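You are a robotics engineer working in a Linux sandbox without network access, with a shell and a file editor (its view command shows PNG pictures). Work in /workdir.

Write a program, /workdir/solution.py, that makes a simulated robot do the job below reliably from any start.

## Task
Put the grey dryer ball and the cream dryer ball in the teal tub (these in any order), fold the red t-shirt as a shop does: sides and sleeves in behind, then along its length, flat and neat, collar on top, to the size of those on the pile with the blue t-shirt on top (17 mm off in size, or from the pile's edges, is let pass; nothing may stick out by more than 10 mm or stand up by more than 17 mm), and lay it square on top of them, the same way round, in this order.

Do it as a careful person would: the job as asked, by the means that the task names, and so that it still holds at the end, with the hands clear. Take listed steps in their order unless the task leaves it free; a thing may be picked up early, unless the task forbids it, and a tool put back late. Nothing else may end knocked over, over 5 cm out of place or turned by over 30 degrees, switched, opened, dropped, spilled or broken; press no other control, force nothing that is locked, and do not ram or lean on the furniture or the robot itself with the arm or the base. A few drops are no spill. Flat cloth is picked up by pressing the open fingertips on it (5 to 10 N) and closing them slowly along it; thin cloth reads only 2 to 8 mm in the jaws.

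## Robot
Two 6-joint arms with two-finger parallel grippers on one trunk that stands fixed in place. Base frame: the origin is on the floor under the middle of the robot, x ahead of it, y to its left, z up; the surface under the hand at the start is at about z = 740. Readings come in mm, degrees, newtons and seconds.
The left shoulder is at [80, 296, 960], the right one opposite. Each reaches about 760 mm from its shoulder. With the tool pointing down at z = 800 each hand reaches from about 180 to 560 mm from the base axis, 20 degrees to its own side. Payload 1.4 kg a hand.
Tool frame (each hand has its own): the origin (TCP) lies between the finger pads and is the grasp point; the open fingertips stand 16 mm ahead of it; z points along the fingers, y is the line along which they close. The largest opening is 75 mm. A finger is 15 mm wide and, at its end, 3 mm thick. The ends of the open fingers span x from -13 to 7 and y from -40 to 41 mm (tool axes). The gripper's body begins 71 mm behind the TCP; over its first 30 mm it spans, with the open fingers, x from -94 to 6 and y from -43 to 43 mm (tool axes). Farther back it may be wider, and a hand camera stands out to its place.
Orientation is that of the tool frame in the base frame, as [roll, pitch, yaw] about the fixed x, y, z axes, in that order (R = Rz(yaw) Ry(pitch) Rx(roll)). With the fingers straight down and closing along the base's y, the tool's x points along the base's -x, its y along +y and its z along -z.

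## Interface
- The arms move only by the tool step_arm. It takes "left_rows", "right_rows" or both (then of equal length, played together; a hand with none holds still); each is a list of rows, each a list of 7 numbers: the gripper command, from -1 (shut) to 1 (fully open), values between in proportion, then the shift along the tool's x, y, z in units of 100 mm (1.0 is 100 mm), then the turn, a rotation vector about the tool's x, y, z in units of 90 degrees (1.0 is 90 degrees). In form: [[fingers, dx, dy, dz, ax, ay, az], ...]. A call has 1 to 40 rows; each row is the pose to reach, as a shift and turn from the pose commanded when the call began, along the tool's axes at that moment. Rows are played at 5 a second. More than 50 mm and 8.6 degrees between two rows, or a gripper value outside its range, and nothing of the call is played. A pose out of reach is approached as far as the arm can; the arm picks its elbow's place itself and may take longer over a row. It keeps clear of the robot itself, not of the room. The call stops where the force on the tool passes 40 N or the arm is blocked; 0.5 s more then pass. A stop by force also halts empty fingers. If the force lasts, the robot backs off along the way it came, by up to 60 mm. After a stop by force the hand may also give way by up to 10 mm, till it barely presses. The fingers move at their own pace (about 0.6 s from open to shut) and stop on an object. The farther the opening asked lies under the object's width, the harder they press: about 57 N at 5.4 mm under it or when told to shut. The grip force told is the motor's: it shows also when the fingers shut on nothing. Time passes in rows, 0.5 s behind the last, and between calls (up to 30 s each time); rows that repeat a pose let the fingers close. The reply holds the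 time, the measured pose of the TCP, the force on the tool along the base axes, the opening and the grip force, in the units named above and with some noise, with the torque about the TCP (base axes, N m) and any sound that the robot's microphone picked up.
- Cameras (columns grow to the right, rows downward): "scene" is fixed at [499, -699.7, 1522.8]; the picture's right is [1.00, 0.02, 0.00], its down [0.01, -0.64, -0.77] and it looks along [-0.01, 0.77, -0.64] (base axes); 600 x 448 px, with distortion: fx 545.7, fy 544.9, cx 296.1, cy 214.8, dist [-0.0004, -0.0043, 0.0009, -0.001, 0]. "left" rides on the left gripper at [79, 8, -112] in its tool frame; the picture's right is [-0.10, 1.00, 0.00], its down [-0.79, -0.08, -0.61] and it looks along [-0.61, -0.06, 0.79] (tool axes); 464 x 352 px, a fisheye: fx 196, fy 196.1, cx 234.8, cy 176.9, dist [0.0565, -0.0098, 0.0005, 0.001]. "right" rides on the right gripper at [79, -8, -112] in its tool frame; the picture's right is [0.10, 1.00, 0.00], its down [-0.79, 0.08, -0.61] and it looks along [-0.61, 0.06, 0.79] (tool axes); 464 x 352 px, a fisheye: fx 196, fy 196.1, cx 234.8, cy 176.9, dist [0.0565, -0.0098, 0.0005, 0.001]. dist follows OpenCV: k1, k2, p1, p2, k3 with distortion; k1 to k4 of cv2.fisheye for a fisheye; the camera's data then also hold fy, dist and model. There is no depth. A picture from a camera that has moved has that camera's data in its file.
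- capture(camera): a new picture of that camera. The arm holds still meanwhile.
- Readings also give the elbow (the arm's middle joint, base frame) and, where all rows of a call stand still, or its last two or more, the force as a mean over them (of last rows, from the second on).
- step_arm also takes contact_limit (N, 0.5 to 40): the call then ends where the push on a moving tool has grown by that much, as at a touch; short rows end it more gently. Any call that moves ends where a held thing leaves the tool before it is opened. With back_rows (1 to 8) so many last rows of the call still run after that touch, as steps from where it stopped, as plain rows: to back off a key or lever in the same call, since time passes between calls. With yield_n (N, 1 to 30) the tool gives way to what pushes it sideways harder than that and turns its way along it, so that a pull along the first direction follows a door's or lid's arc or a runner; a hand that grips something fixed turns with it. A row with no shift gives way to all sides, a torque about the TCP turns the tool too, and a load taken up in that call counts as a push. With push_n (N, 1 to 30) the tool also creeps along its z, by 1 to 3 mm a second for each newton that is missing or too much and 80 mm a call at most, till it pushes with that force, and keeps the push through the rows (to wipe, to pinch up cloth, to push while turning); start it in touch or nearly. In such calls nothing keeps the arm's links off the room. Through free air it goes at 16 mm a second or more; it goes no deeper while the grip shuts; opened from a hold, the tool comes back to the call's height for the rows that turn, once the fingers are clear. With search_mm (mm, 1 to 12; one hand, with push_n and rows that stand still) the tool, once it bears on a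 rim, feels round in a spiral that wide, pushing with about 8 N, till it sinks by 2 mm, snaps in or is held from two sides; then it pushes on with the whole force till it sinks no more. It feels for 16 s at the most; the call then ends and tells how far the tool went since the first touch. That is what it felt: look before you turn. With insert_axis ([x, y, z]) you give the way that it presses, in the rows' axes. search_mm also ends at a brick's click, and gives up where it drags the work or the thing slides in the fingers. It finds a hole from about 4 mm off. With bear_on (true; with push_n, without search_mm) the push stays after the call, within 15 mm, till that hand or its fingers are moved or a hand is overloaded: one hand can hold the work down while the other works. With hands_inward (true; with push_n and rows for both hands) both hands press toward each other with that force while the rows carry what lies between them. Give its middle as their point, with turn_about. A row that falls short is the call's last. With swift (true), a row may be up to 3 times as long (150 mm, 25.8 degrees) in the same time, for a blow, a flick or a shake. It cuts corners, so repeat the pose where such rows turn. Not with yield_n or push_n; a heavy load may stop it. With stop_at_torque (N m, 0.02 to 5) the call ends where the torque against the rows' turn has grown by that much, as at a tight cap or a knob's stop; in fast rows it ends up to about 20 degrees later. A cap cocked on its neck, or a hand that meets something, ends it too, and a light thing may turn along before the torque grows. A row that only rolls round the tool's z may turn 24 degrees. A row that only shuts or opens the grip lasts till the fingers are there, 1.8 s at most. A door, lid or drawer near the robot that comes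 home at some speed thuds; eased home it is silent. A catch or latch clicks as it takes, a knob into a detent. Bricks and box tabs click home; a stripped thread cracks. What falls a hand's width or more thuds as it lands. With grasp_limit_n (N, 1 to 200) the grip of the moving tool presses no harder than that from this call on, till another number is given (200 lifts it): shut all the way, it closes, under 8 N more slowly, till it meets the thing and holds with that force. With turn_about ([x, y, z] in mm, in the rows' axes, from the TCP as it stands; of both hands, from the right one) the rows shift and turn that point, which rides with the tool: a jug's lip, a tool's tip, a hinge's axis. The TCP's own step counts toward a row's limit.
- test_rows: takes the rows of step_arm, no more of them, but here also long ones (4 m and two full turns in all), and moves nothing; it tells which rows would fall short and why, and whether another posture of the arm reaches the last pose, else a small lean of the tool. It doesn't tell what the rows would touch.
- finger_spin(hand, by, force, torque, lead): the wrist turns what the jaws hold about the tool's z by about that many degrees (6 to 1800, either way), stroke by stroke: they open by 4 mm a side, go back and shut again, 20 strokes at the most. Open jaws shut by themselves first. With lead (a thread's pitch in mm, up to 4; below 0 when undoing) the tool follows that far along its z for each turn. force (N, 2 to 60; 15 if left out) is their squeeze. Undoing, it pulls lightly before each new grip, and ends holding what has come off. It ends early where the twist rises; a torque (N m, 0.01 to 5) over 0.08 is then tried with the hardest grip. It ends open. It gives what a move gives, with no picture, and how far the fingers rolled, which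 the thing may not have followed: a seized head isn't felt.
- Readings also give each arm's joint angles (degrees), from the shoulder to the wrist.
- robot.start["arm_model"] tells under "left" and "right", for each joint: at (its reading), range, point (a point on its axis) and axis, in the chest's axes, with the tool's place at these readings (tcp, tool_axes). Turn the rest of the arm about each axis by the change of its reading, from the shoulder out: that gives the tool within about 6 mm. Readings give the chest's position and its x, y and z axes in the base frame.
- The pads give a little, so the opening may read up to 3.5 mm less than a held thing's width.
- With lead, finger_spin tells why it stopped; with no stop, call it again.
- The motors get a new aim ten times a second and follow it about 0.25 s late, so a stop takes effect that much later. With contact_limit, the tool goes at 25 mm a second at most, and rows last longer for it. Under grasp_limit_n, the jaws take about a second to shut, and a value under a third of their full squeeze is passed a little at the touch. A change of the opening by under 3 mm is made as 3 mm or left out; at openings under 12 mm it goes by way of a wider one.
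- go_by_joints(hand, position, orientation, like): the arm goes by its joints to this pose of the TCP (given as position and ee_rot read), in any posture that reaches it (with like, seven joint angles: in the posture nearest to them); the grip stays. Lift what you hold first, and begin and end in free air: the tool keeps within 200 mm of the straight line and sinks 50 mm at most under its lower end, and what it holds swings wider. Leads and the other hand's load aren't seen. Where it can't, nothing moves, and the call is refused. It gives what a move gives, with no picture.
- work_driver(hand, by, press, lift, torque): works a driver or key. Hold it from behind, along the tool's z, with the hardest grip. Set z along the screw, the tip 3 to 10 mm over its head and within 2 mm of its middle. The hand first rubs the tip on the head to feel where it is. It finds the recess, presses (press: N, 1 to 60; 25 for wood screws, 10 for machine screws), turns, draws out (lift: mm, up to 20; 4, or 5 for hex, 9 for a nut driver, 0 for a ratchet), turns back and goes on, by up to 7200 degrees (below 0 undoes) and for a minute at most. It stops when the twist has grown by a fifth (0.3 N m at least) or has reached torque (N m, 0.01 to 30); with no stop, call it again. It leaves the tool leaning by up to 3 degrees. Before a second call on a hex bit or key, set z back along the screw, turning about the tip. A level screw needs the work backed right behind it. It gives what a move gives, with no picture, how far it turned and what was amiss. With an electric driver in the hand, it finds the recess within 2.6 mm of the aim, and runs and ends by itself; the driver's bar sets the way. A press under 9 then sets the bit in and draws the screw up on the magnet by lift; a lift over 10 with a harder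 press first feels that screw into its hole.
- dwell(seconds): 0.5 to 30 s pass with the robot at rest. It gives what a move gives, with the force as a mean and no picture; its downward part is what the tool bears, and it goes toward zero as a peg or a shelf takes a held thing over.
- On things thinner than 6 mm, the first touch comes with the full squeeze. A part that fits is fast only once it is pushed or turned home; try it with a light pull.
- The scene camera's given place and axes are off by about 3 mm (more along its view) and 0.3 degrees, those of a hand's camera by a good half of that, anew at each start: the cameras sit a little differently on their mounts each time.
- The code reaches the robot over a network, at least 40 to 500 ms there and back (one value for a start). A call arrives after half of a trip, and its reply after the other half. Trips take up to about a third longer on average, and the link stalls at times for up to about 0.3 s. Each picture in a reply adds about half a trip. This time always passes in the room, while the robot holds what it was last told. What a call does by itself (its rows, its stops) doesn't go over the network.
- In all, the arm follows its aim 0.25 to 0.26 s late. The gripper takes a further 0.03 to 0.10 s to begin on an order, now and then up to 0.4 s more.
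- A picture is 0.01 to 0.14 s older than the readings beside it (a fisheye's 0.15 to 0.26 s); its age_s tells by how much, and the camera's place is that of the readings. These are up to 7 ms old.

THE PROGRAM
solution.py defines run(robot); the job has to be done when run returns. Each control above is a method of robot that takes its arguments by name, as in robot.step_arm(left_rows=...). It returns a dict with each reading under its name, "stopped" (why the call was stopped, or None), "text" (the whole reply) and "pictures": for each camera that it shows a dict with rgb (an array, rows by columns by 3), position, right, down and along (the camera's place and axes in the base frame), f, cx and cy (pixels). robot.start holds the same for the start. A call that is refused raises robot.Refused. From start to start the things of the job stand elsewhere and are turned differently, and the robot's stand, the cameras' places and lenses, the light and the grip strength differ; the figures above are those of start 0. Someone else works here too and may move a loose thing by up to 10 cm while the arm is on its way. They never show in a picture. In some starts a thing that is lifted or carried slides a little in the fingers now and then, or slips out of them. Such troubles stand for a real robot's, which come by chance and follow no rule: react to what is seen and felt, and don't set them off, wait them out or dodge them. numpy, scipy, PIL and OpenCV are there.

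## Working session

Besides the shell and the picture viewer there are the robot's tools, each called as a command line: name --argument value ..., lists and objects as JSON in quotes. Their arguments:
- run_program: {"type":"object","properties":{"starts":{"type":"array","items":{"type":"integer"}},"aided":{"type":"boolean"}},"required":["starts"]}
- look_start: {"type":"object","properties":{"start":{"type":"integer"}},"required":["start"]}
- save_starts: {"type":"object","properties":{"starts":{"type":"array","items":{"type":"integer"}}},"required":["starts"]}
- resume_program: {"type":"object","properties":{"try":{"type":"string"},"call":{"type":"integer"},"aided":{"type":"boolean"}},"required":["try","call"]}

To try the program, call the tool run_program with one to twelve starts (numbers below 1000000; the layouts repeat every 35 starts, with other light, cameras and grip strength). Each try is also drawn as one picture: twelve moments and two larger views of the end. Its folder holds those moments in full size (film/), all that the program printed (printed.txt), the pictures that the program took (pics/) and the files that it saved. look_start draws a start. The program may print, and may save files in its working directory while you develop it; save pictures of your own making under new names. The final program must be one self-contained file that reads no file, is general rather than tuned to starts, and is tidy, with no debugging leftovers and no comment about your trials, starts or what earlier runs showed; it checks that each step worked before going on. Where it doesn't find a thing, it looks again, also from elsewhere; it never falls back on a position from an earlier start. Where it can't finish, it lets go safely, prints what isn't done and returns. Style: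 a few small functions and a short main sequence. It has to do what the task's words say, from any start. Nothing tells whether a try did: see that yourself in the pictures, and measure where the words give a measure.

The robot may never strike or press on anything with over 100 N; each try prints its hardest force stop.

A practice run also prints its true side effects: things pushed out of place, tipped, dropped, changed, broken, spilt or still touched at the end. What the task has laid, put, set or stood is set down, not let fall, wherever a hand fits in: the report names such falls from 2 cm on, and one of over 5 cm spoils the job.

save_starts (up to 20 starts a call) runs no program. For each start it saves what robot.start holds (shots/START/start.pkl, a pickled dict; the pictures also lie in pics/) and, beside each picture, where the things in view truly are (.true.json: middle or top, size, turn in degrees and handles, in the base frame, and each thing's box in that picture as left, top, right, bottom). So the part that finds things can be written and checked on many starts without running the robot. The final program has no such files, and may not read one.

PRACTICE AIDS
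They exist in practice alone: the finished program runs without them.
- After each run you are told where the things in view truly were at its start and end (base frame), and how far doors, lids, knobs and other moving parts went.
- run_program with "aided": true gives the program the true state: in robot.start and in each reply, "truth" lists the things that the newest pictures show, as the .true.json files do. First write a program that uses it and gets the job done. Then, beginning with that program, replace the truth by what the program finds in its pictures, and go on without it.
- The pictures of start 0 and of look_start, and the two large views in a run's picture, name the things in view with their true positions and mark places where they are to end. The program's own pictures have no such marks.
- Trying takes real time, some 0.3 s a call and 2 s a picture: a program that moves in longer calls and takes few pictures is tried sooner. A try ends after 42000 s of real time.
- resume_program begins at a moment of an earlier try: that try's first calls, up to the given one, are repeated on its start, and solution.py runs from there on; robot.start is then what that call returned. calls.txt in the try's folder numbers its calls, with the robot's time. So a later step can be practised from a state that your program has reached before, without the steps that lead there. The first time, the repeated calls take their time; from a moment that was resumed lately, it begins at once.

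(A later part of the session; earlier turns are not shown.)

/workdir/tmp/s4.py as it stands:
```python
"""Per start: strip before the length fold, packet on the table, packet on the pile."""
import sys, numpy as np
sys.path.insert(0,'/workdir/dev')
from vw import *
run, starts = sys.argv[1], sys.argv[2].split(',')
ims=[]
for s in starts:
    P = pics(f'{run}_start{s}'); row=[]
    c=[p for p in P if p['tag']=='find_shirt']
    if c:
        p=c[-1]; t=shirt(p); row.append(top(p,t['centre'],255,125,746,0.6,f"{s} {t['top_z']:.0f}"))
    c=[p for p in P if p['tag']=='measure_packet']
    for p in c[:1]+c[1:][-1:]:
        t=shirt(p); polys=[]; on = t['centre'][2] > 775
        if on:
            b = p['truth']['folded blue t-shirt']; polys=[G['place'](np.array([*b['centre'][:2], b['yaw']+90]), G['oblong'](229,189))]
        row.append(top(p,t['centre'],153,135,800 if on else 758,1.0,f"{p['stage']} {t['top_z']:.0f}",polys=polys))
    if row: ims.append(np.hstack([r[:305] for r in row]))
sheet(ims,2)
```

run_program --starts '[210,211,216,217,220,221,224,227,228,229,230,239]' --aided true

```text
start 210: the program ran to its end; ended at 479 s after 193 calls; force stops 0; side effects: none; picture: runs/016_start210/film.png
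truly, at the start (base frame, mm): grey dryer ball middle [389.0, 312.0, 764.0], turned -107.0 degrees; teal tub top [520.0, 430.0, 744.0], turned -90.0 degrees; cream dryer ball middle [704.0, -203.0, 764.0], turned -145.0 degrees; red t-shirt middle [506.0, 80.0, 742.0], its own corners (two of the hem, then the upper outer ends) [[274.0, -87.0, 742.0], [275.0, 246.0, 742.0], [621.0, 332.0, 743.0], [621.0, -173.0, 743.0]], the middle of its top edge [709.0, 80.0, 742.0], 100% lying open; folded blue t-shirt middle [383.0, -317.0, 771.0], turned -87.0 degrees; folded yellow t-shirt middle [383.0, -313.0, 750.0], turned -89.0 degrees; teal tub middle [520.0, 430.0, 762.0], turned -90.0 degrees
truly, at the end (base frame, mm): grey dryer ball middle [560.0, 432.0, 768.0], turned -107.0 degrees; cream dryer ball middle [474.0, 434.0, 769.0], turned -54.0 degrees; red t-shirt middle [379.0, -314.0, 793.0], its own corners (two of the hem, then the upper outer ends) [[452.0, -284.0, 791.0], [458.0, -329.0, 790.0], [397.0, -316.0, 786.0], [439.0, -352.0, 796.0]], the middle of its top edge [495.0, -309.0, 780.0], 27% lying open; folded blue t-shirt middle [378.0, -317.0, 771.0], turned -87.0 degrees; folded yellow t-shirt middle [383.0, -313.0, 750.0], turned -89.0 degrees; teal tub middle [520.0, 430.0, 762.0], turned -90.0 degrees

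start 211: the program ran to its end; ended at 442 s after 196 calls; force stops 0; side effects: none; picture: runs/016_start211/film.png
truly, at the start (base frame, mm): grey dryer ball middle [312.0, 242.0, 764.0], turned -113.0 degrees; teal tub top [420.0, 380.0, 744.0], turned -90.0 degrees; cream dryer ball middle [564.0, -354.0, 764.0], turned 56.0 degrees; red t-shirt middle [406.0, 30.0, 742.0], its own corners (two of the hem, then the upper outer ends) [[174.0, -137.0, 742.0], [175.0, 196.0, 742.0], [521.0, 282.0, 743.0], [521.0, -223.0, 743.0]], the middle of its top edge [609.0, 30.0, 742.0], 100% lying open; folded blue t-shirt middle [288.0, -333.0, 771.0], turned -89.0 degrees; folded yellow t-shirt middle [286.0, -330.0, 750.0], turned -91.0 degrees; teal tub middle [420.0, 380.0, 762.0], turned -90.0 degrees
truly, at the end (base frame, mm): grey dryer ball middle [469.0, 381.0, 768.0], turned -99.0 degrees; teal tub top [420.0, 380.0, 744.0], turned -90.0 degrees; cream dryer ball middle [370.0, 381.0, 768.0], turned 141.0 degrees; red t-shirt middle [281.0, -329.0, 793.0], its own corners (two of the hem, then the upper outer ends) [[353.0, -294.0, 791.0], [355.0, -344.0, 790.0], [298.0, -315.0, 786.0], [335.0, -368.0, 797.0]], the middle of its top edge [398.0, -325.0, 783.0], 29% lying open; folded blue t-shirt middle [288.0, -333.0, 771.0], turned -89.0 degrees; folded yellow t-shirt middle [286.0, -330.0, 750.0], turned -91.0 degrees; teal tub middle [420.0, 380.0, 762.0], turned -90.0 degrees

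start 216: the program ran to its end; ended at 452 s after 186 calls; force stops 0; side effects: none; picture: runs/016_start216/film.png
truly, at the start (base frame, mm): grey dryer ball middle [321.0, 271.0, 764.0], turned -123.0 degrees; teal tub top [470.0, 380.0, 744.0], turned -90.0 degrees; cream dryer ball middle [573.0, -299.0, 764.0], turned 51.0 degrees; red t-shirt middle [456.0, 30.0, 742.0], its own corners (two of the hem, then the upper outer ends) [[224.0, -137.0, 742.0], [225.0, 196.0, 742.0], [571.0, 282.0, 743.0], [571.0, -223.0, 743.0]], the middle of its top edge [659.0, 30.0, 742.0], 100% lying open; folded blue t-shirt middle [336.0, -343.0, 771.0], turned -86.0 degrees; folded yellow t-shirt middle [337.0, -338.0, 750.0], turned -89.0 degrees; teal tub middle [470.0, 380.0, 762.0], turned -90.0 degrees
truly, at the end (base frame, mm): grey dryer ball middle [508.0, 382.0, 768.0], turned -117.0 degrees; teal tub top [470.0, 380.0, 744.0], turned -90.0 degrees; cream dryer ball middle [423.0, 380.0, 768.0], turned 128.0 degrees; red t-shirt middle [330.0, -344.0, 794.0], its own corners (two of the hem, then the upper outer ends) [[404.0, -308.0, 790.0], [416.0, -357.0, 791.0], [325.0, -359.0, 786.0], [379.0, -377.0, 804.0]], the middle of its top edge [437.0, -336.0, 790.0], 26% lying open; folded blue t-shirt middle [336.0, -343.0, 771.0], turned -86.0 degrees; folded yellow t-shirt middle [337.0, -338.0, 750.0], turned -89.0 degrees; teal tub middle [470.0, 380.0, 762.0], turned -90.0 degrees

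start 217: the program ran to its end; ended at 422 s after 192 calls; force stops 0; side effects: none; picture: runs/016_start217/film.png
truly, at the start (base frame, mm): grey dryer ball middle [384.0, 302.0, 764.0], turned -61.0 degrees; teal tub top [470.0, 430.0, 744.0], turned -90.0 degrees; cream dryer ball middle [579.0, -287.0, 764.0], turned 124.0 degrees; red t-shirt middle [456.0, 80.0, 742.0], its own corners (two of the hem, then the upper outer ends) [[225.0, -87.0, 742.0], [225.0, 246.0, 742.0], [571.0, 332.0, 743.0], [571.0, -172.0, 743.0]], the middle of its top edge [659.0, 80.0, 742.0], 100% lying open; folded blue t-shirt middle [334.0, -280.0, 771.0], turned -91.0 degrees; folded yellow t-shirt middle [333.0, -278.0, 750.0], turned -93.0 degrees; teal tub middle [470.0, 430.0, 762.0], turned -90.0 degrees
truly, at the end (base frame, mm): grey dryer ball middle [520.0, 424.0, 769.0], turned -62.0 degrees; teal tub top [470.0, 430.0, 744.0], turned -90.0 degrees; cream dryer ball middle [424.0, 429.0, 768.0], turned -157.0 degrees; red t-shirt middle [327.0, -284.0, 795.0], its own corners (two of the hem, then the upper outer ends) [[409.0, -261.0, 791.0], [408.0, -303.0, 792.0], [326.0, -329.0, 791.0], [364.0, -329.0, 802.0]], the middle of its top edge [442.0, -291.0, 783.0], 27% lying open; folded blue t-shirt middle [332.0, -280.0, 771.0], turned -91.0 degrees; folded yellow t-shirt middle [333.0, -278.0, 750.0], turned -93.0 degrees; teal tub middle [470.0, 430.0, 762.0], turned -90.0 degrees

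start 220: the program ran to its end; ended at 449 s after 199 calls; force stops 0; side effects: none; picture: runs/016_start220/film.png
truly, at the start (base frame, mm): grey dryer ball middle [291.0, 190.0, 764.0], turned -70.0 degrees; teal tub top [470.0, 330.0, 744.0], turned -90.0 degrees; cream dryer ball middle [651.0, -343.0, 764.0], turned -11.0 degrees; red t-shirt middle [456.0, -20.0, 742.0], its own corners (two of the hem, then the upper outer ends) [[224.0, -187.0, 742.0], [225.0, 146.0, 742.0], [571.0, 232.0, 743.0], [571.0, -273.0, 743.0]], the middle of its top edge [659.0, -20.0, 742.0], 100% lying open; folded blue t-shirt middle [335.0, -366.0, 771.0], turned -86.0 degrees; folded yellow t-shirt middle [336.0, -360.0, 750.0], turned -88.0 degrees; teal tub middle [470.0, 330.0, 762.0], turned -90.0 degrees
truly, at the end (base frame, mm): grey dryer ball middle [519.0, 332.0, 768.0], turned -44.0 degrees; teal tub top [470.0, 330.0, 744.0], turned -90.0 degrees; cream dryer ball middle [420.0, 327.0, 769.0], turned 86.0 degrees; red t-shirt middle [336.0, -361.0, 793.0], its own corners (two of the hem, then the upper outer ends) [[405.0, -339.0, 790.0], [415.0, -371.0, 791.0], [375.0, -309.0, 798.0], [349.0, -305.0, 791.0]], the middle of its top edge [448.0, -366.0, 773.0], 28% lying open; folded blue t-shirt middle [329.0, -367.0, 771.0], turned -84.0 degrees; folded yellow t-shirt middle [336.0, -360.0, 750.0], turned -88.0 degrees; teal tub middle [470.0, 330.0, 762.0], turned -90.0 degrees

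start 221: the program ran to its end; ended at 423 s after 180 calls; force stops 0; side effects: none; picture: runs/016_start221/film.png
truly, at the start (base frame, mm): grey dryer ball middle [289.0, 163.0, 764.0], turned -82.0 degrees; teal tub top [420.0, 280.0, 744.0], turned -90.0 degrees; cream dryer ball middle [520.0, -376.0, 764.0], turned 58.0 degrees; red t-shirt middle [406.0, -70.0, 742.0], its own corners (two of the hem, then the upper outer ends) [[174.0, -237.0, 742.0], [175.0, 96.0, 742.0], [521.0, 182.0, 743.0], [521.0, -323.0, 743.0]], the middle of its top edge [609.0, -70.0, 742.0], 100% lying open; folded blue t-shirt middle [280.0, -444.0, 771.0], turned -88.0 degrees; folded yellow t-shirt middle [279.0, -440.0, 750.0], turned -90.0 degrees; teal tub middle [420.0, 280.0, 762.0], turned -90.0 degrees
truly, at the end (base frame, mm): grey dryer ball middle [468.0, 280.0, 768.0], turned -53.0 degrees; teal tub top [420.0, 280.0, 744.0], turned -90.0 degrees; cream dryer ball middle [369.0, 281.0, 769.0], turned 145.0 degrees; red t-shirt middle [274.0, -445.0, 794.0], its own corners (two of the hem, then the upper outer ends) [[360.0, -431.0, 791.0], [351.0, -469.0, 790.0], [336.0, -408.0, 791.0], [239.0, -416.0, 791.0]], the middle of its top edge [390.0, -449.0, 783.0], 28% lying open; folded blue t-shirt middle [280.0, -444.0, 771.0], turned -88.0 degrees; folded yellow t-shirt middle [279.0, -440.0, 750.0], turned -90.0 degrees; teal tub middle [420.0, 280.0, 762.0], turned -90.0 degrees

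start 224: the program ran to its end; ended at 423 s after 197 calls; force stops 0; side effects: none; picture: runs/016_start224/film.png
truly, at the start (base frame, mm): grey dryer ball middle [385.0, 136.0, 764.0], turned -58.0 degrees; teal tub top [520.0, 230.0, 744.0], turned -90.0 degrees; cream dryer ball middle [658.0, -459.0, 764.0], turned -160.0 degrees; red t-shirt middle [506.0, -120.0, 742.0], its own corners (two of the hem, then the upper outer ends) [[274.0, -287.0, 742.0], [275.0, 46.0, 742.0], [621.0, 132.0, 743.0], [621.0, -373.0, 743.0]], the middle of its top edge [709.0, -120.0, 742.0], 100% lying open; folded blue t-shirt middle [391.0, -489.0, 771.0], turned -83.0 degrees; folded yellow t-shirt middle [391.0, -482.0, 750.0], turned -85.0 degrees; teal tub middle [520.0, 230.0, 762.0], turned -90.0 degrees
truly, at the end (base frame, mm): grey dryer ball middle [474.0, 232.0, 768.0], turned -29.0 degrees; teal tub top [520.0, 230.0, 744.0], turned -90.0 degrees; cream dryer ball middle [553.0, 236.0, 769.0], turned -51.0 degrees; red t-shirt middle [392.0, -486.0, 795.0], its own corners (two of the hem, then the upper outer ends) [[468.0, -454.0, 791.0], [473.0, -491.0, 791.0], [455.0, -494.0, 791.0], [357.0, -421.0, 792.0]], the middle of its top edge [507.0, -476.0, 777.0], 27% lying open; folded blue t-shirt middle [388.0, -489.0, 771.0], turned -83.0 degrees; folded yellow t-shirt middle [391.0, -482.0, 750.0], turned -85.0 degrees; teal tub middle [520.0, 230.0, 762.0], turned -90.0 degrees

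start 227: the program ran to its end; ended at 516 s after 199 calls; force stops 0; side effects: none; picture: runs/016_start227/film.png
truly, at the start (base frame, mm): grey dryer ball middle [296.0, 147.0, 764.0], turned -125.0 degrees; teal tub top [470.0, 280.0, 744.0], turned -90.0 degrees; cream dryer ball middle [619.0, -357.0, 764.0], turned -89.0 degrees; red t-shirt middle [456.0, -70.0, 742.0], its own corners (two of the hem, then the upper outer ends) [[224.0, -237.0, 742.0], [225.0, 96.0, 742.0], [571.0, 182.0, 743.0], [571.0, -323.0, 743.0]], the middle of its top edge [659.0, -70.0, 742.0], 100% lying open; folded blue t-shirt middle [336.0, -433.0, 771.0], turned -87.0 degrees; folded yellow t-shirt middle [335.0, -429.0, 750.0], turned -90.0 degrees; teal tub middle [470.0, 280.0, 762.0], turned -90.0 degrees
truly, at the end (base frame, mm): grey dryer ball middle [516.0, 282.0, 768.0], turned -93.0 degrees; cream dryer ball middle [420.0, 283.0, 769.0], turned -8.0 degrees; red t-shirt middle [331.0, -433.0, 793.0], its own corners (two of the hem, then the upper outer ends) [[406.0, -411.0, 789.0], [407.0, -444.0, 796.0], [360.0, -468.0, 790.0], [368.0, -366.0, 794.0]], the middle of its top edge [446.0, -444.0, 783.0], 29% lying open; folded blue t-shirt middle [336.0, -433.0, 771.0], turned -87.0 degrees; folded yellow t-shirt middle [335.0, -428.0, 750.0], turned -90.0 degrees; teal tub middle [470.0, 280.0, 762.0], turned -90.0 degrees

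start 228: the program ran to its end; ended at 453 s after 185 calls; force stops 0; side effects: none; picture: runs/016_start228/film.png
truly, at the start (base frame, mm): grey dryer ball middle [443.0, 239.0, 764.0], turned -64.0 degrees; teal tub top [520.0, 380.0, 744.0], turned -90.0 degrees; cream dryer ball middle [611.0, -406.0, 764.0], turned -10.0 degrees; red t-shirt middle [506.0, 30.0, 742.0], its own corners (two of the hem, then the upper outer ends) [[274.0, -137.0, 742.0], [275.0, 196.0, 742.0], [621.0, 282.0, 743.0], [621.0, -223.0, 743.0]], the middle of its top edge [709.0, 30.0, 742.0], 100% lying open; folded blue t-shirt middle [396.0, -331.0, 771.0], turned -89.0 degrees; folded yellow t-shirt middle [394.0, -328.0, 750.0], turned -92.0 degrees; teal tub middle [520.0, 380.0, 762.0], turned -90.0 degrees
truly, at the end (base frame, mm): grey dryer ball middle [570.0, 381.0, 770.0], turned -57.0 degrees; teal tub top [520.0, 380.0, 744.0], turned -90.0 degrees; cream dryer ball middle [470.0, 371.0, 768.0], turned 79.0 degrees; red t-shirt middle [388.0, -330.0, 795.0], its own corners (two of the hem, then the upper outer ends) [[471.0, -313.0, 792.0], [469.0, -348.0, 790.0], [417.0, -395.0, 792.0], [395.0, -333.0, 787.0]], the middle of its top edge [496.0, -338.0, 783.0], 27% lying open; folded blue t-shirt middle [396.0, -331.0, 771.0], turned -89.0 degrees; folded yellow t-shirt middle [394.0, -328.0, 750.0], turned -92.0 degrees; teal tub middle [520.0, 380.0, 762.0], turned -90.0 degrees

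start 229: the program ran to its end; ended at 423 s after 191 calls; force stops 0; side effects: none; picture: runs/016_start229/film.png
truly, at the start (base frame, mm): grey dryer ball middle [341.0, 332.0, 764.0], turned -97.0 degrees; teal tub top [420.0, 430.0, 744.0], turned -90.0 degrees; cream dryer ball middle [581.0, -208.0, 764.0], turned -102.0 degrees; red t-shirt middle [406.0, 80.0, 742.0], its own corners (two of the hem, then the upper outer ends) [[174.0, -87.0, 742.0], [175.0, 246.0, 742.0], [521.0, 332.0, 743.0], [521.0, -173.0, 743.0]], the middle of its top edge [609.0, 80.0, 742.0], 100% lying open; folded blue t-shirt middle [288.0, -283.0, 771.0], turned -89.0 degrees; folded yellow t-shirt middle [286.0, -280.0, 750.0], turned -91.0 degrees; teal tub middle [420.0, 430.0, 762.0], turned -90.0 degrees
truly, at the end (base frame, mm): grey dryer ball middle [376.0, 431.0, 768.0], turned -129.0 degrees; cream dryer ball middle [467.0, 431.0, 768.0], turned -33.0 degrees; red t-shirt middle [278.0, -284.0, 795.0], its own corners (two of the hem, then the upper outer ends) [[359.0, -269.0, 793.0], [358.0, -301.0, 792.0], [284.0, -280.0, 786.0], [323.0, -267.0, 795.0]], the middle of its top edge [392.0, -284.0, 783.0], 27% lying open; folded blue t-shirt middle [288.0, -283.0, 771.0], turned -89.0 degrees; teal tub middle [421.0, 430.0, 762.0], turned -90.0 degrees; folded yellow t-shirt middle [286.0, -280.0, 750.0], turned -91.0 degrees
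Stopped because the folded shirt does not match the pile's edges. Not done: the shirt square on the pile.

start 230: the program ran to its end; ended at 475 s after 195 calls; force stops 0; side effects: none; picture: runs/016_start230/film.png
truly, at the start (base frame, mm): grey dryer ball middle [279.0, 193.0, 764.0], turned -88.0 degrees; teal tub top [420.0, 330.0, 744.0], turned -90.0 degrees; cream dryer ball middle [476.0, -408.0, 764.0], turned -123.0 degrees; red t-shirt middle [406.0, -20.0, 742.0], its own corners (two of the hem, then the upper outer ends) [[174.0, -187.0, 742.0], [175.0, 146.0, 742.0], [521.0, 232.0, 743.0], [521.0, -273.0, 743.0]], the middle of its top edge [609.0, -20.0, 742.0], 100% lying open; folded blue t-shirt middle [284.0, -393.0, 771.0], turned -90.0 degrees; folded yellow t-shirt middle [282.0, -390.0, 750.0], turned -92.0 degrees; teal tub middle [420.0, 330.0, 762.0], turned -90.0 degrees
truly, at the end (base frame, mm): grey dryer ball middle [374.0, 330.0, 768.0], turned -63.0 degrees; teal tub top [420.0, 330.0, 744.0], turned -90.0 degrees; cream dryer ball middle [465.0, 328.0, 768.0], turned -30.0 degrees; red t-shirt middle [280.0, -394.0, 794.0], its own corners (two of the hem, then the upper outer ends) [[357.0, -374.0, 795.0], [360.0, -402.0, 791.0], [316.0, -417.0, 790.0], [307.0, -298.0, 784.0]], the middle of its top edge [398.0, -402.0, 783.0], 29% lying open; folded blue t-shirt middle [284.0, -392.0, 771.0], turned -89.0 degrees; folded yellow t-shirt middle [282.0, -390.0, 750.0], turned -92.0 degrees; teal tub middle [420.0, 330.0, 762.0], turned -90.0 degrees

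start 239: the program ran to its end; ended at 445 s after 184 calls; force stops 0; side effects: none; picture: runs/016_start239/film.png
truly, at the start (base frame, mm): grey dryer ball middle [380.0, 117.0, 764.0], turned -74.0 degrees; teal tub top [420.0, 230.0, 744.0], turned -90.0 degrees; cream dryer ball middle [545.0, -423.0, 764.0], turned -102.0 degrees; red t-shirt middle [406.0, -120.0, 742.0], its own corners (two of the hem, then the upper outer ends) [[174.0, -287.0, 742.0], [175.0, 46.0, 742.0], [521.0, 132.0, 743.0], [521.0, -373.0, 743.0]], the middle of its top edge [609.0, -120.0, 742.0], 100% lying open; teal tub middle [420.0, 230.0, 762.0], turned -90.0 degrees; folded blue t-shirt middle [287.0, -531.0, 771.0], turned -90.0 degrees; folded yellow t-shirt middle [285.0, -529.0, 750.0], turned -93.0 degrees
truly, at the end (base frame, mm): grey dryer ball middle [451.0, 232.0, 768.0], turned -20.0 degrees; teal tub top [420.0, 230.0, 744.0], turned -90.0 degrees; cream dryer ball middle [369.0, 232.0, 769.0], turned -10.0 degrees; red t-shirt middle [290.0, -530.0, 794.0], its own corners (two of the hem, then the upper outer ends) [[368.0, -512.0, 791.0], [373.0, -547.0, 792.0], [308.0, -560.0, 791.0], [327.0, -466.0, 791.0]], the middle of its top edge [390.0, -539.0, 765.0], 26% lying open; folded blue t-shirt middle [269.0, -531.0, 771.0], turned -91.0 degrees; folded yellow t-shirt middle [282.0, -530.0, 750.0], turned -93.0 degrees; teal tub middle [420.0, 230.0, 762.0], turned -90.0 degrees
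Stopped because the folded shirt does not match the pile's edges. Not done: the shirt square on the pile.
```

```bash
cd /workdir && python tmp/s4.py 016 210,211,216,217,220,221,224,227,228,229,230,239; for d in runs/016_*; do echo "$d $(grep -m1 '^V ' $d/log.txt | cut -d'}' -f1)"; grep -E "TEXT|TROUBLE" $d/log.txt | cut -c1-200; sed -n '/== length/,$p' $d/log.txt | grep -E "packet \[|OFF|==" | cut -c1-120; done
```

```text
runs/016_start210 V 0 {'watch': True, 'press': 3
== length [353.5|2479]
  packet [427.6  11.7   1.8] [215.5 187.8] tips [ -1.3 228.6 -95.5  97.2]
== behind [400.0|3176]
  packet [ 540.9 -307.3    5.3] [212.5 185.6] tips [ -1.4 226.9 -94.7  96.5]
  OFF [8.2 2.7 0.5]
== draw [419.1|3418]
  packet [ 273.9 -330.8    6. ] [214.9 182.4] tips [ -1.6 224.2 -94.   94.9]
  OFF [-4.   3.2  1.2]
== square [433.7|3854]
  packet [ 275.3 -333.5    5.9] [213.6 186.5] tips [ -1.4 223.6 -97.6  97.1]
  OFF [-2.9  0.2  1.1] aim [-0.3  6.1  5. ]
  packet [ 275.7 -333.6    6. ] [213.5 186.6] tips [ -1.4 223.3 -97.9  97.2]
  OFF [-2.5  0.3  1.1] aim [0. 0. 0.]
== end [472.8|4536]
runs/016_start211 V 1 {'press': 6, 'off': -5, 'pat': [(35, -25), (35, 25), (110, 0)]
  TEXT travel/play ["right hand out of reach, approached as far as the arm can: row 5 (row 5: the arm would meet the robot's body; short by 17.0 mm and 0.0 degrees)"]
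  TEXT travel/play ["right hand out of reach, approached as far as the arm can: row 1 (row 1: the arm would meet the robot's body; short by 18.0 mm and 0.0 degrees)"]
  TEXT travel/play ["right hand out of reach, approached as far as the arm can: row 1 (row 1: the arm would meet the robot's body; short by 17.0 mm and 0.0 degrees)"]
  TEXT pat/play ["right hand out of reach, approached as far as the arm can: row 1 (row 1: the arm would meet the robot's body; short by 33.0 mm and 0.0 degrees)"]
== length [318.2|2404]
  packet [429.1   9.8  -0.4] [215.  189.2] tips [ -1.9 227.8 -96.3  98.1]
== behind [355.8|2879]
  packet [ 438.1 -332.7    3. ] [215.7 188.7] tips [ -2.2 227.8 -96.7  98.6]
  OFF [ 5.  -2.4  0.3]
== draw [372.6|3168]
  packet [ 173.1 -342.8    7.7] [218.2 190.2] tips [ -2.2 225.4 -98.3  98.5]
  OFF [-3.3  9.1  5. ]
== square [385.9|3531]
  packet [ 177.4 -338.6    3.2] [213.6 189. ] tips [ -1.3 220.7 -96.5  98.8]
  OFF [1.7 4.3 0.5] aim [-0.3 -6.1 -5. ]
  packet [ 177.2 -338.4    3.1] [213.9 188.7] tips [ -1.3 221.6 -96.5  98.6]
  OFF [1.4 4.4 0.4] aim [0. 0. 0.]
  packet [ 175.7 -339.5    3.5] [215.2 188.4] tips [ -1.7 222.7 -96.4  98.3]
== end [436.7|4368]
runs/016_start216 V 6 {'gain': 2.5, 'press_yaw': -90, 'spots': (60, 130)
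== length [346.0|2443]
  packet [429.6  11.9  -5.3] [210.2 193. ] tips [ -1.4 219.7 -98.2  98.6]
== behind [386.2|2882]
  packet [ 489.9 -337.9    5.1] [211.7 195.7] tips [ -1.7 221.1 -99.5  99.9]
  OFF [ 4.6 -1.5  0. ]
== draw [404.0|3156]
  packet [ 227.3 -356.5    0.2] [212.2 191. ] tips [ -3.5 221.9 -98.8  98. ]
  OFF [-3.8 -6.1 -4.9]
== square [417.3|3527]
  packet [ 224.3 -365.8    6.6] [213. 190.] tips [ -4.7 223.1 -96.   98.2]
  OFF [-7.2 -2.7  1.5] aim [-0.3  6.1  5. ]
  packet [ 224.6 -363.5    6.6] [212.6 190. ] tips [ -4.2 222.7 -96.1  98.4]
  OFF [-6.7 -0.6  1.4] aim [0. 0. 0.]
== end [445.9|4450]
runs/016_start217 V 7 {'cap': 135, 'sum': 400, 'watch': True, 'gain': 2.5, 'off': -5
== length [316.3|2260]
  packet [420.5  28.2   1. ] [211.6 186.5] tips [ -2.3 220.4 -96.1  95. ]
== behind [357.6|2815]
  packet [ 494.5 -279.6    0.4] [211.1 184.8] tips [ -2.9 220.8 -98.3  94.7]
  OFF [13.   2.2 -0.5]
== draw [375.0|3069]
  packet [ 223.1 -287.2   -1.4] [210.9 182.8] tips [ -3.  219.9 -94.6  94.3]
  OFF [-3.5 -4.6 -2.3]
== square [387.0|3390]
  packet [ 223.  -288.6   -1.8] [211.1 183. ] tips [ -2.7 219.  -95.3  94.5]
  OFF [-3.7 -6.7 -2.7] aim [-0.3 -6.1 -5. ]
  packet [ 224.  -289.5   -0.6] [211.4 183.5] tips [ -2.3 220.1 -95.5  94.2]
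  OFF [-2.6 -5.5 -1.5] aim [0. 0. 0.]
== end [417.0|4027]
runs/016_start220 V 10 {'cap': 135, 'sum': 400, 'fall': 1.2, 'press': 6, 'gain': 2.5, 'pat': [(35, -25), (35, 25), (110, 0)]
== length [327.8|2426]
  packet [412.3  22.   -3.3] [210.5 184.2] tips [ -2.  221.2 -93.9  93.5]
== behind [365.0|2873]
  packet [ 486.7 -352.6    5.8] [210.2 184.8] tips [ -1.3 221.1 -94.6  94.6]
  OFF [7.1 3.6 0.4]
== draw [381.9|3136]
  packet [ 228.1 -377.3    3.5] [209.  185.3] tips [ -1.6 220.2 -94.3  94.5]
  OFF [ 1.8 -0.9 -1.9]
== square [393.2|3484]
  packet [ 228.3 -378.5    3.8] [208.  185.8] tips [ -1.8 216.6 -94.2  95.1]
  OFF [ 1.9 -1.5 -1.6] aim [-0.3  6.1  5. ]
  packet [ 228.8 -378.6    4.1] [207.5 186. ] tips [ -1.9 216.4 -94.4  95.4]
  OFF [ 2.5 -1.3 -1.4] aim [0. 0. 0.]
  packet [ 226.6 -378.3    4. ] [209.8 185.7] tips [ -1.3 219.4 -94.8  95.2]
== end [444.5|4500]
runs/016_start221 V 11 {'cap': 135, 'sum': 400, 'fall': 1.0, 'land': 38, 'press': 3, 'off': -5, 'gain': 2.5
== length [328.3|2466]
  packet [408.8 -22.7   7.1] [212.7 188.9] tips [  -1.7  221.8 -100.1   99.8]
== behind [358.6|2876]
  packet [ 427.  -436.9    3.1] [212.2 189.7] tips [  -2.6  222.7 -101.    99.5]
  OFF [ 2.6  3.3 -0. ]
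== draw [376.2|3186]
  packet [ 170.7 -453.5   -0.1] [211.2 192.6] tips [  -5.4  218.3 -106.2  100.6]
  OFF [ 1.2 -5.5 -3.2]
== square [388.9|3553]
  packet [ 170.2 -452.9   -0.3] [211.2 192.6] tips [  -4.7  218.  -106.1  100.6]
  OFF [ 0.8 -5.2 -3.4] aim [-0.3 -6.1 -5. ]
  packet [ 170.4 -453.3    0.3] [210.9 192.5] tips [  -5.6  218.3 -102.8  100.6]
  OFF [ 0.9 -4.6 -2.9] aim [0. 0. 0.]
== end [418.3|4102]
runs/016_start224 V 14 {'cap': 160, 'sum': 405, 'fall': 1.0, 'watch': True, 'press': 6, 'press_yaw': -90, 'spots': (60, 130)
== length [333.6|2383]
  packet [419.5 -58.7   0.6] [217.5 189.6] tips [ -2.9 227.  -97.1  97.4]
== behind [367.3|2915]
  packet [ 548.1 -464.9    9.4] [210.9 186.2] tips [ -3.1 220.5 -95.7  95.4]
  OFF [12.5  7.3  0.8]
== draw [384.5|3214]
  packet [ 287.4 -507.6    7.7] [212.5 183.1] tips [ -1.9 220.5 -97.4  94.2]
  OFF [ 3.2  0.8 -1. ]
== square [397.0|3556]
  packet [ 286.9 -509.6    7.5] [212.9 184.4] tips [ -2.3 220.5 -95.9  94.5]
  OFF [ 2.4 -1.5 -1.2] aim [-0.3  6.1  5. ]
  packet [ 285.  -508.6    7.5] [213.2 184.1] tips [ -2.1 220.7 -95.6  94.3]
  OFF [ 0.7 -0.2 -1.1] aim [0. 0. 0.]
== end [419.4|4241]
runs/016_start227 V 17 {'cap': 160, 'sum': 405, 'fall': 1.3, 'off': -5, 'pat': [(35, -25), (35, 25), (110, 0)]
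== length [382.6|2475]
  packet [410.7 -13.9   2.9] [213.5 188.8] tips [ -1.  223.8 -97.   96.5]
== behind [415.8|2933]
  packet [ 490.9 -425.8    3.9] [211.2 188.4] tips [ -1.  221.2 -96.4  95.8]
  OFF [7.  3.  0.1]
== draw [435.1|3220]
  packet [ 227.4 -444.1    1.4] [214.5 187.7] tips [ -3.1 223.5 -95.4  96.3]
  OFF [-2.  -2.3 -2.5]
== square [449.3|3594]
  packet [ 227.3 -444.5    0.6] [213.1 187.9] tips [ -2.8 221.8 -95.6  95.7]
  OFF [-2.3 -4.2 -3.3] aim [-0.3 -6.1 -5. ]
  packet [ 227.8 -445.3    1.2] [213.6 187.4] tips [ -3.  220.9 -96.   95.6]
  OFF [-1.7 -3.8 -2.7] aim [0. 0. 0.]
  packet [ 225.8 -445.     0.9] [214.8 187.4] tips [ -2.  222.7 -96.   96. ]
== end [510.7|4598]
runs/016_start228 V 18 {'cap': 160, 'sum': 405, 'fall': 1.0, 'land': 38, 'spots': (110,), 'gain': 2.5
== length [338.6|2496]
  packet [413.2  13.7   0.2] [214.  193.1] tips [ -1.3 223.5 -99.5  99.8]
== behind [378.0|2993]
  packet [ 553.3 -331.8    2.6] [208.2 190.5] tips [ -1.8 216.5 -97.9  98.5]
  OFF [ 6.4 -0.5  0.2]
== draw [396.9|3318]
  packet [ 287.2 -338.2   -1.2] [211.8 189. ] tips [ -5.9 221.3 -99.8 101.6]
  OFF [-6.3 -2.9 -3.7]
== square [410.4|3718]
  packet [ 290.2 -346.     4.1] [209.4 187.3] tips [ -5.6 219.6 -95.1  98.2]
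  OFF [-3.5 -0.6  1.7] aim [-0.3  6.1  5. ]
  packet [ 290.1 -345.8    4. ] [209.6 188. ] tips [ -5.4 219.7 -95.2  98.8]
  OFF [-3.5 -0.6  1.5] aim [0. 0. 0.]
== end [447.6|4545]
runs/016_start229 V 19 {'cap': 190, 'sum': 405, 'fall': 1.0, 'watch': True, 'spots': (110,), 'gain': 4, 'off': -5, 'press': 6
TROUBLE the folded shirt does not match the pile's edges
== length [315.0|2472]
  packet [406.5  24.8  -2.5] [207.6 190.2] tips [ -3.2 217.2 -96.8  98.6]
== behind [356.4|3070]
  packet [ 437.4 -280.3    2.9] [209.6 188.7] tips [ -3.6 220.2 -96.2  96.6]
  OFF [ 3.1 -0.1  0.5]
== draw [372.9|3294]
  packet [ 177.7 -289.6    0.7] [212.  187.8] tips [ -2.4 221.3 -95.6  96.1]
  OFF [-2.6 -2.5 -1.8]
== square [386.5|3656]
  packet [ 174.1 -289.2   -0.1] [211.2 188. ] tips [ -2.6 219.4 -96.1  96.5]
  OFF [-6.2 -3.4 -2.5] aim [-0.3 -6.1 -5. ]
  packet [ 176.9 -288.7    0. ] [208.5 188. ] tips [ -2.8 216.6 -96.9  95.7]
  OFF [-3.3 -2.8 -2.4] aim [0. 0. 0.]
runs/016_start230 V 20 {'cap': 190, 'sum': 405, 'fall': 1.3, 'press': 8
== length [363.2|2426]
  packet [410.4  18.5  -0.8] [216.1 195.7] tips [  -1.9  227.3 -100.7  105. ]
== behind [402.2|2867]
  packet [ 431.4 -394.3    1.6] [215.  196.1] tips [  -1.9  226.  -102.1  110.1]
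  OFF [2.6 0.  0.3]
== draw [420.5|3187]
  packet [ 176.1 -395.1   -4.1] [210.7 188.1] tips [  -5.   216.  -100.6  101.8]
  OFF [ 3.8 -5.8 -5.4]
== square [434.1|3511]
  packet [ 173.3 -398.9   -0. ] [212.5 195.5] tips [  -5.5  219.  -106.4  106.8]
  OFF [ 1.4 -1.7 -1.4] aim [-0.3  6.1  5. ]
  packet [ 173.7 -398.9   -0.1] [212.1 194.7] tips [  -5.8  218.5 -106.2  107.6]
  OFF [ 1.9 -1.9 -1.5] aim [0. 0. 0.]
== end [469.3|4338]
runs/016_start239 V 29 {'cap': 190, 'sum': 405, 'fall': 0.9, 'land': 38, 'off': -5, 'press': 2
TROUBLE the folded shirt does not match the pile's edges
== length [342.4|2415]
  packet [416.5 -54.2   3.1] [212.3 184.3] tips [ -1.6 221.8 -96.1  94.2]
== behind [374.3|2832]
  packet [ 428.4 -530.6    0.7] [212. 186.] tips [ -1.7 222.  -96.9  94.8]
  OFF [-2.1  5.1  0.8]
== draw [394.0|3151]
  packet [ 183.1 -535.    -0.6] [201.9 181.5] tips [ -2.  213.1 -92.5  94.1]
  OFF [ 8.1 -2.1 -0.5]
== square [406.3|3482]
  packet [ 181.9 -533.8   -1.7] [201.2 182.8] tips [ -1.8 212.3 -93.7  93.5]
  OFF [ 6.8 -3.3 -1.6] aim [-0.3 -6.1 -5. ]
  packet [ 182.  -534.1   -1.5] [200.9 182.8] tips [ -1.8 211.8 -94.   93.7]
  OFF [ 7.  -3.1 -1.4] aim [0. 0. 0.]Traceback (most recent call last):
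  File "/workdir/tmp/s4.py", line 16, in <module>
    b = p['truth']['folded blue t-shirt']; polys=[G['place'](np.array([*b['centre'][:2], b['yaw']+90]), G['oblong'](229,189))]
                                                  ~~~~~~~~~~^^^^^^^^^^^^^^^^^^^^^^^^^^^^^^^^^^^^^^^^^^^^^^^^^^^^^^^^^^^^^^^^^
  File "<string>", line 53, in place
ValueError: matmul: Input operand 1 has a mismatch in its core dimension 0, with gufunc signature (n?,k),(k,m?)->(n?,m?) (size 2 is different from 4)
```

View /workdir/v/a.png

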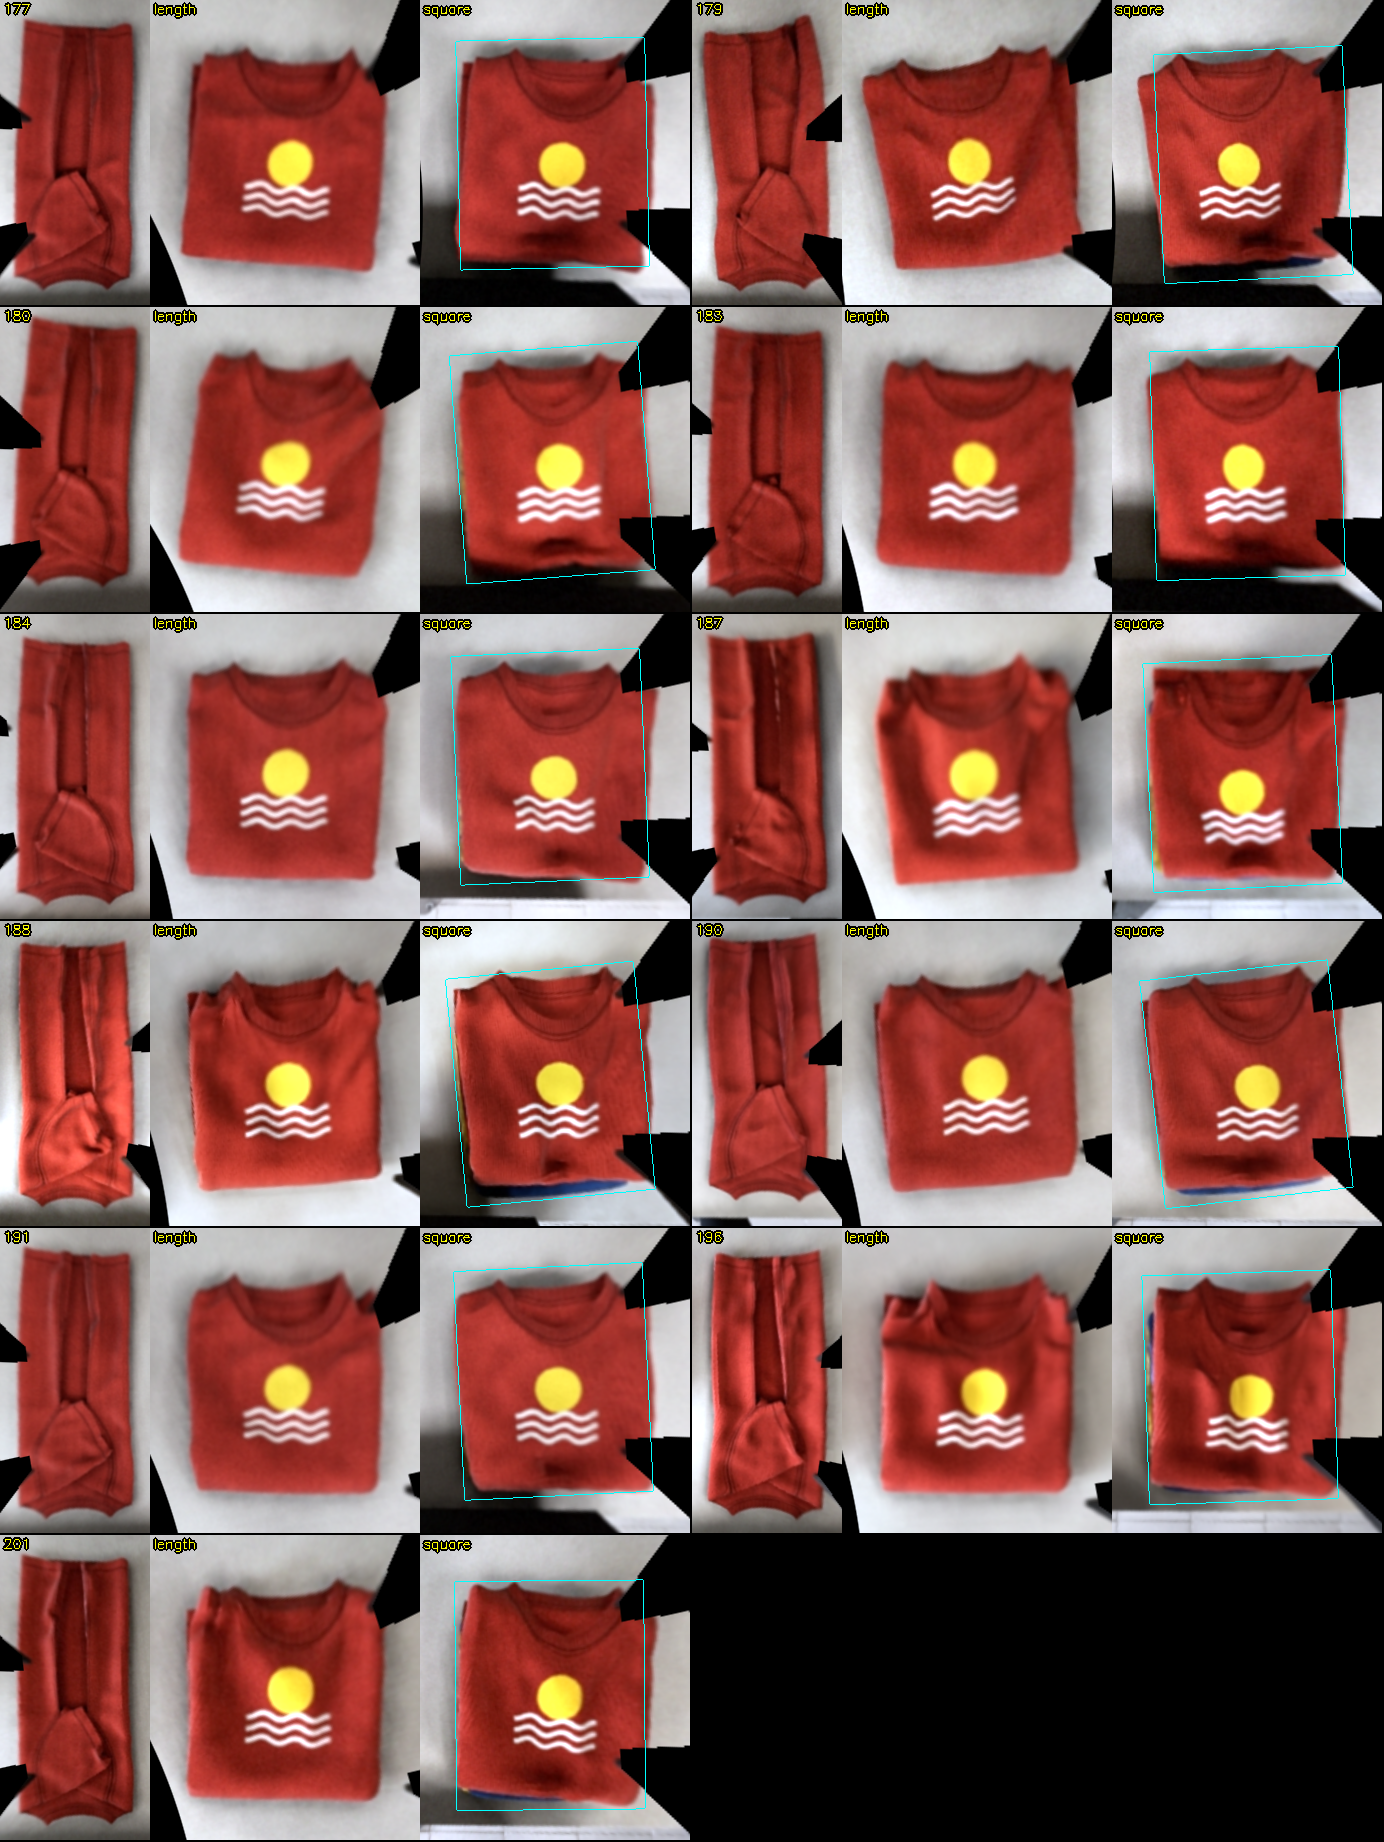

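```bash
cd /workdir && sed -i "s/G\['oblong'\](229,189))\]/G['oblong'](229,189)[:, :2])]/" tmp/s4.py && python tmp/s4.py 016 210,211,216,217,220,221,224,227,228,229,230,239
```

```text
/workdir/v/a.png (1842, 1384, 3)
```

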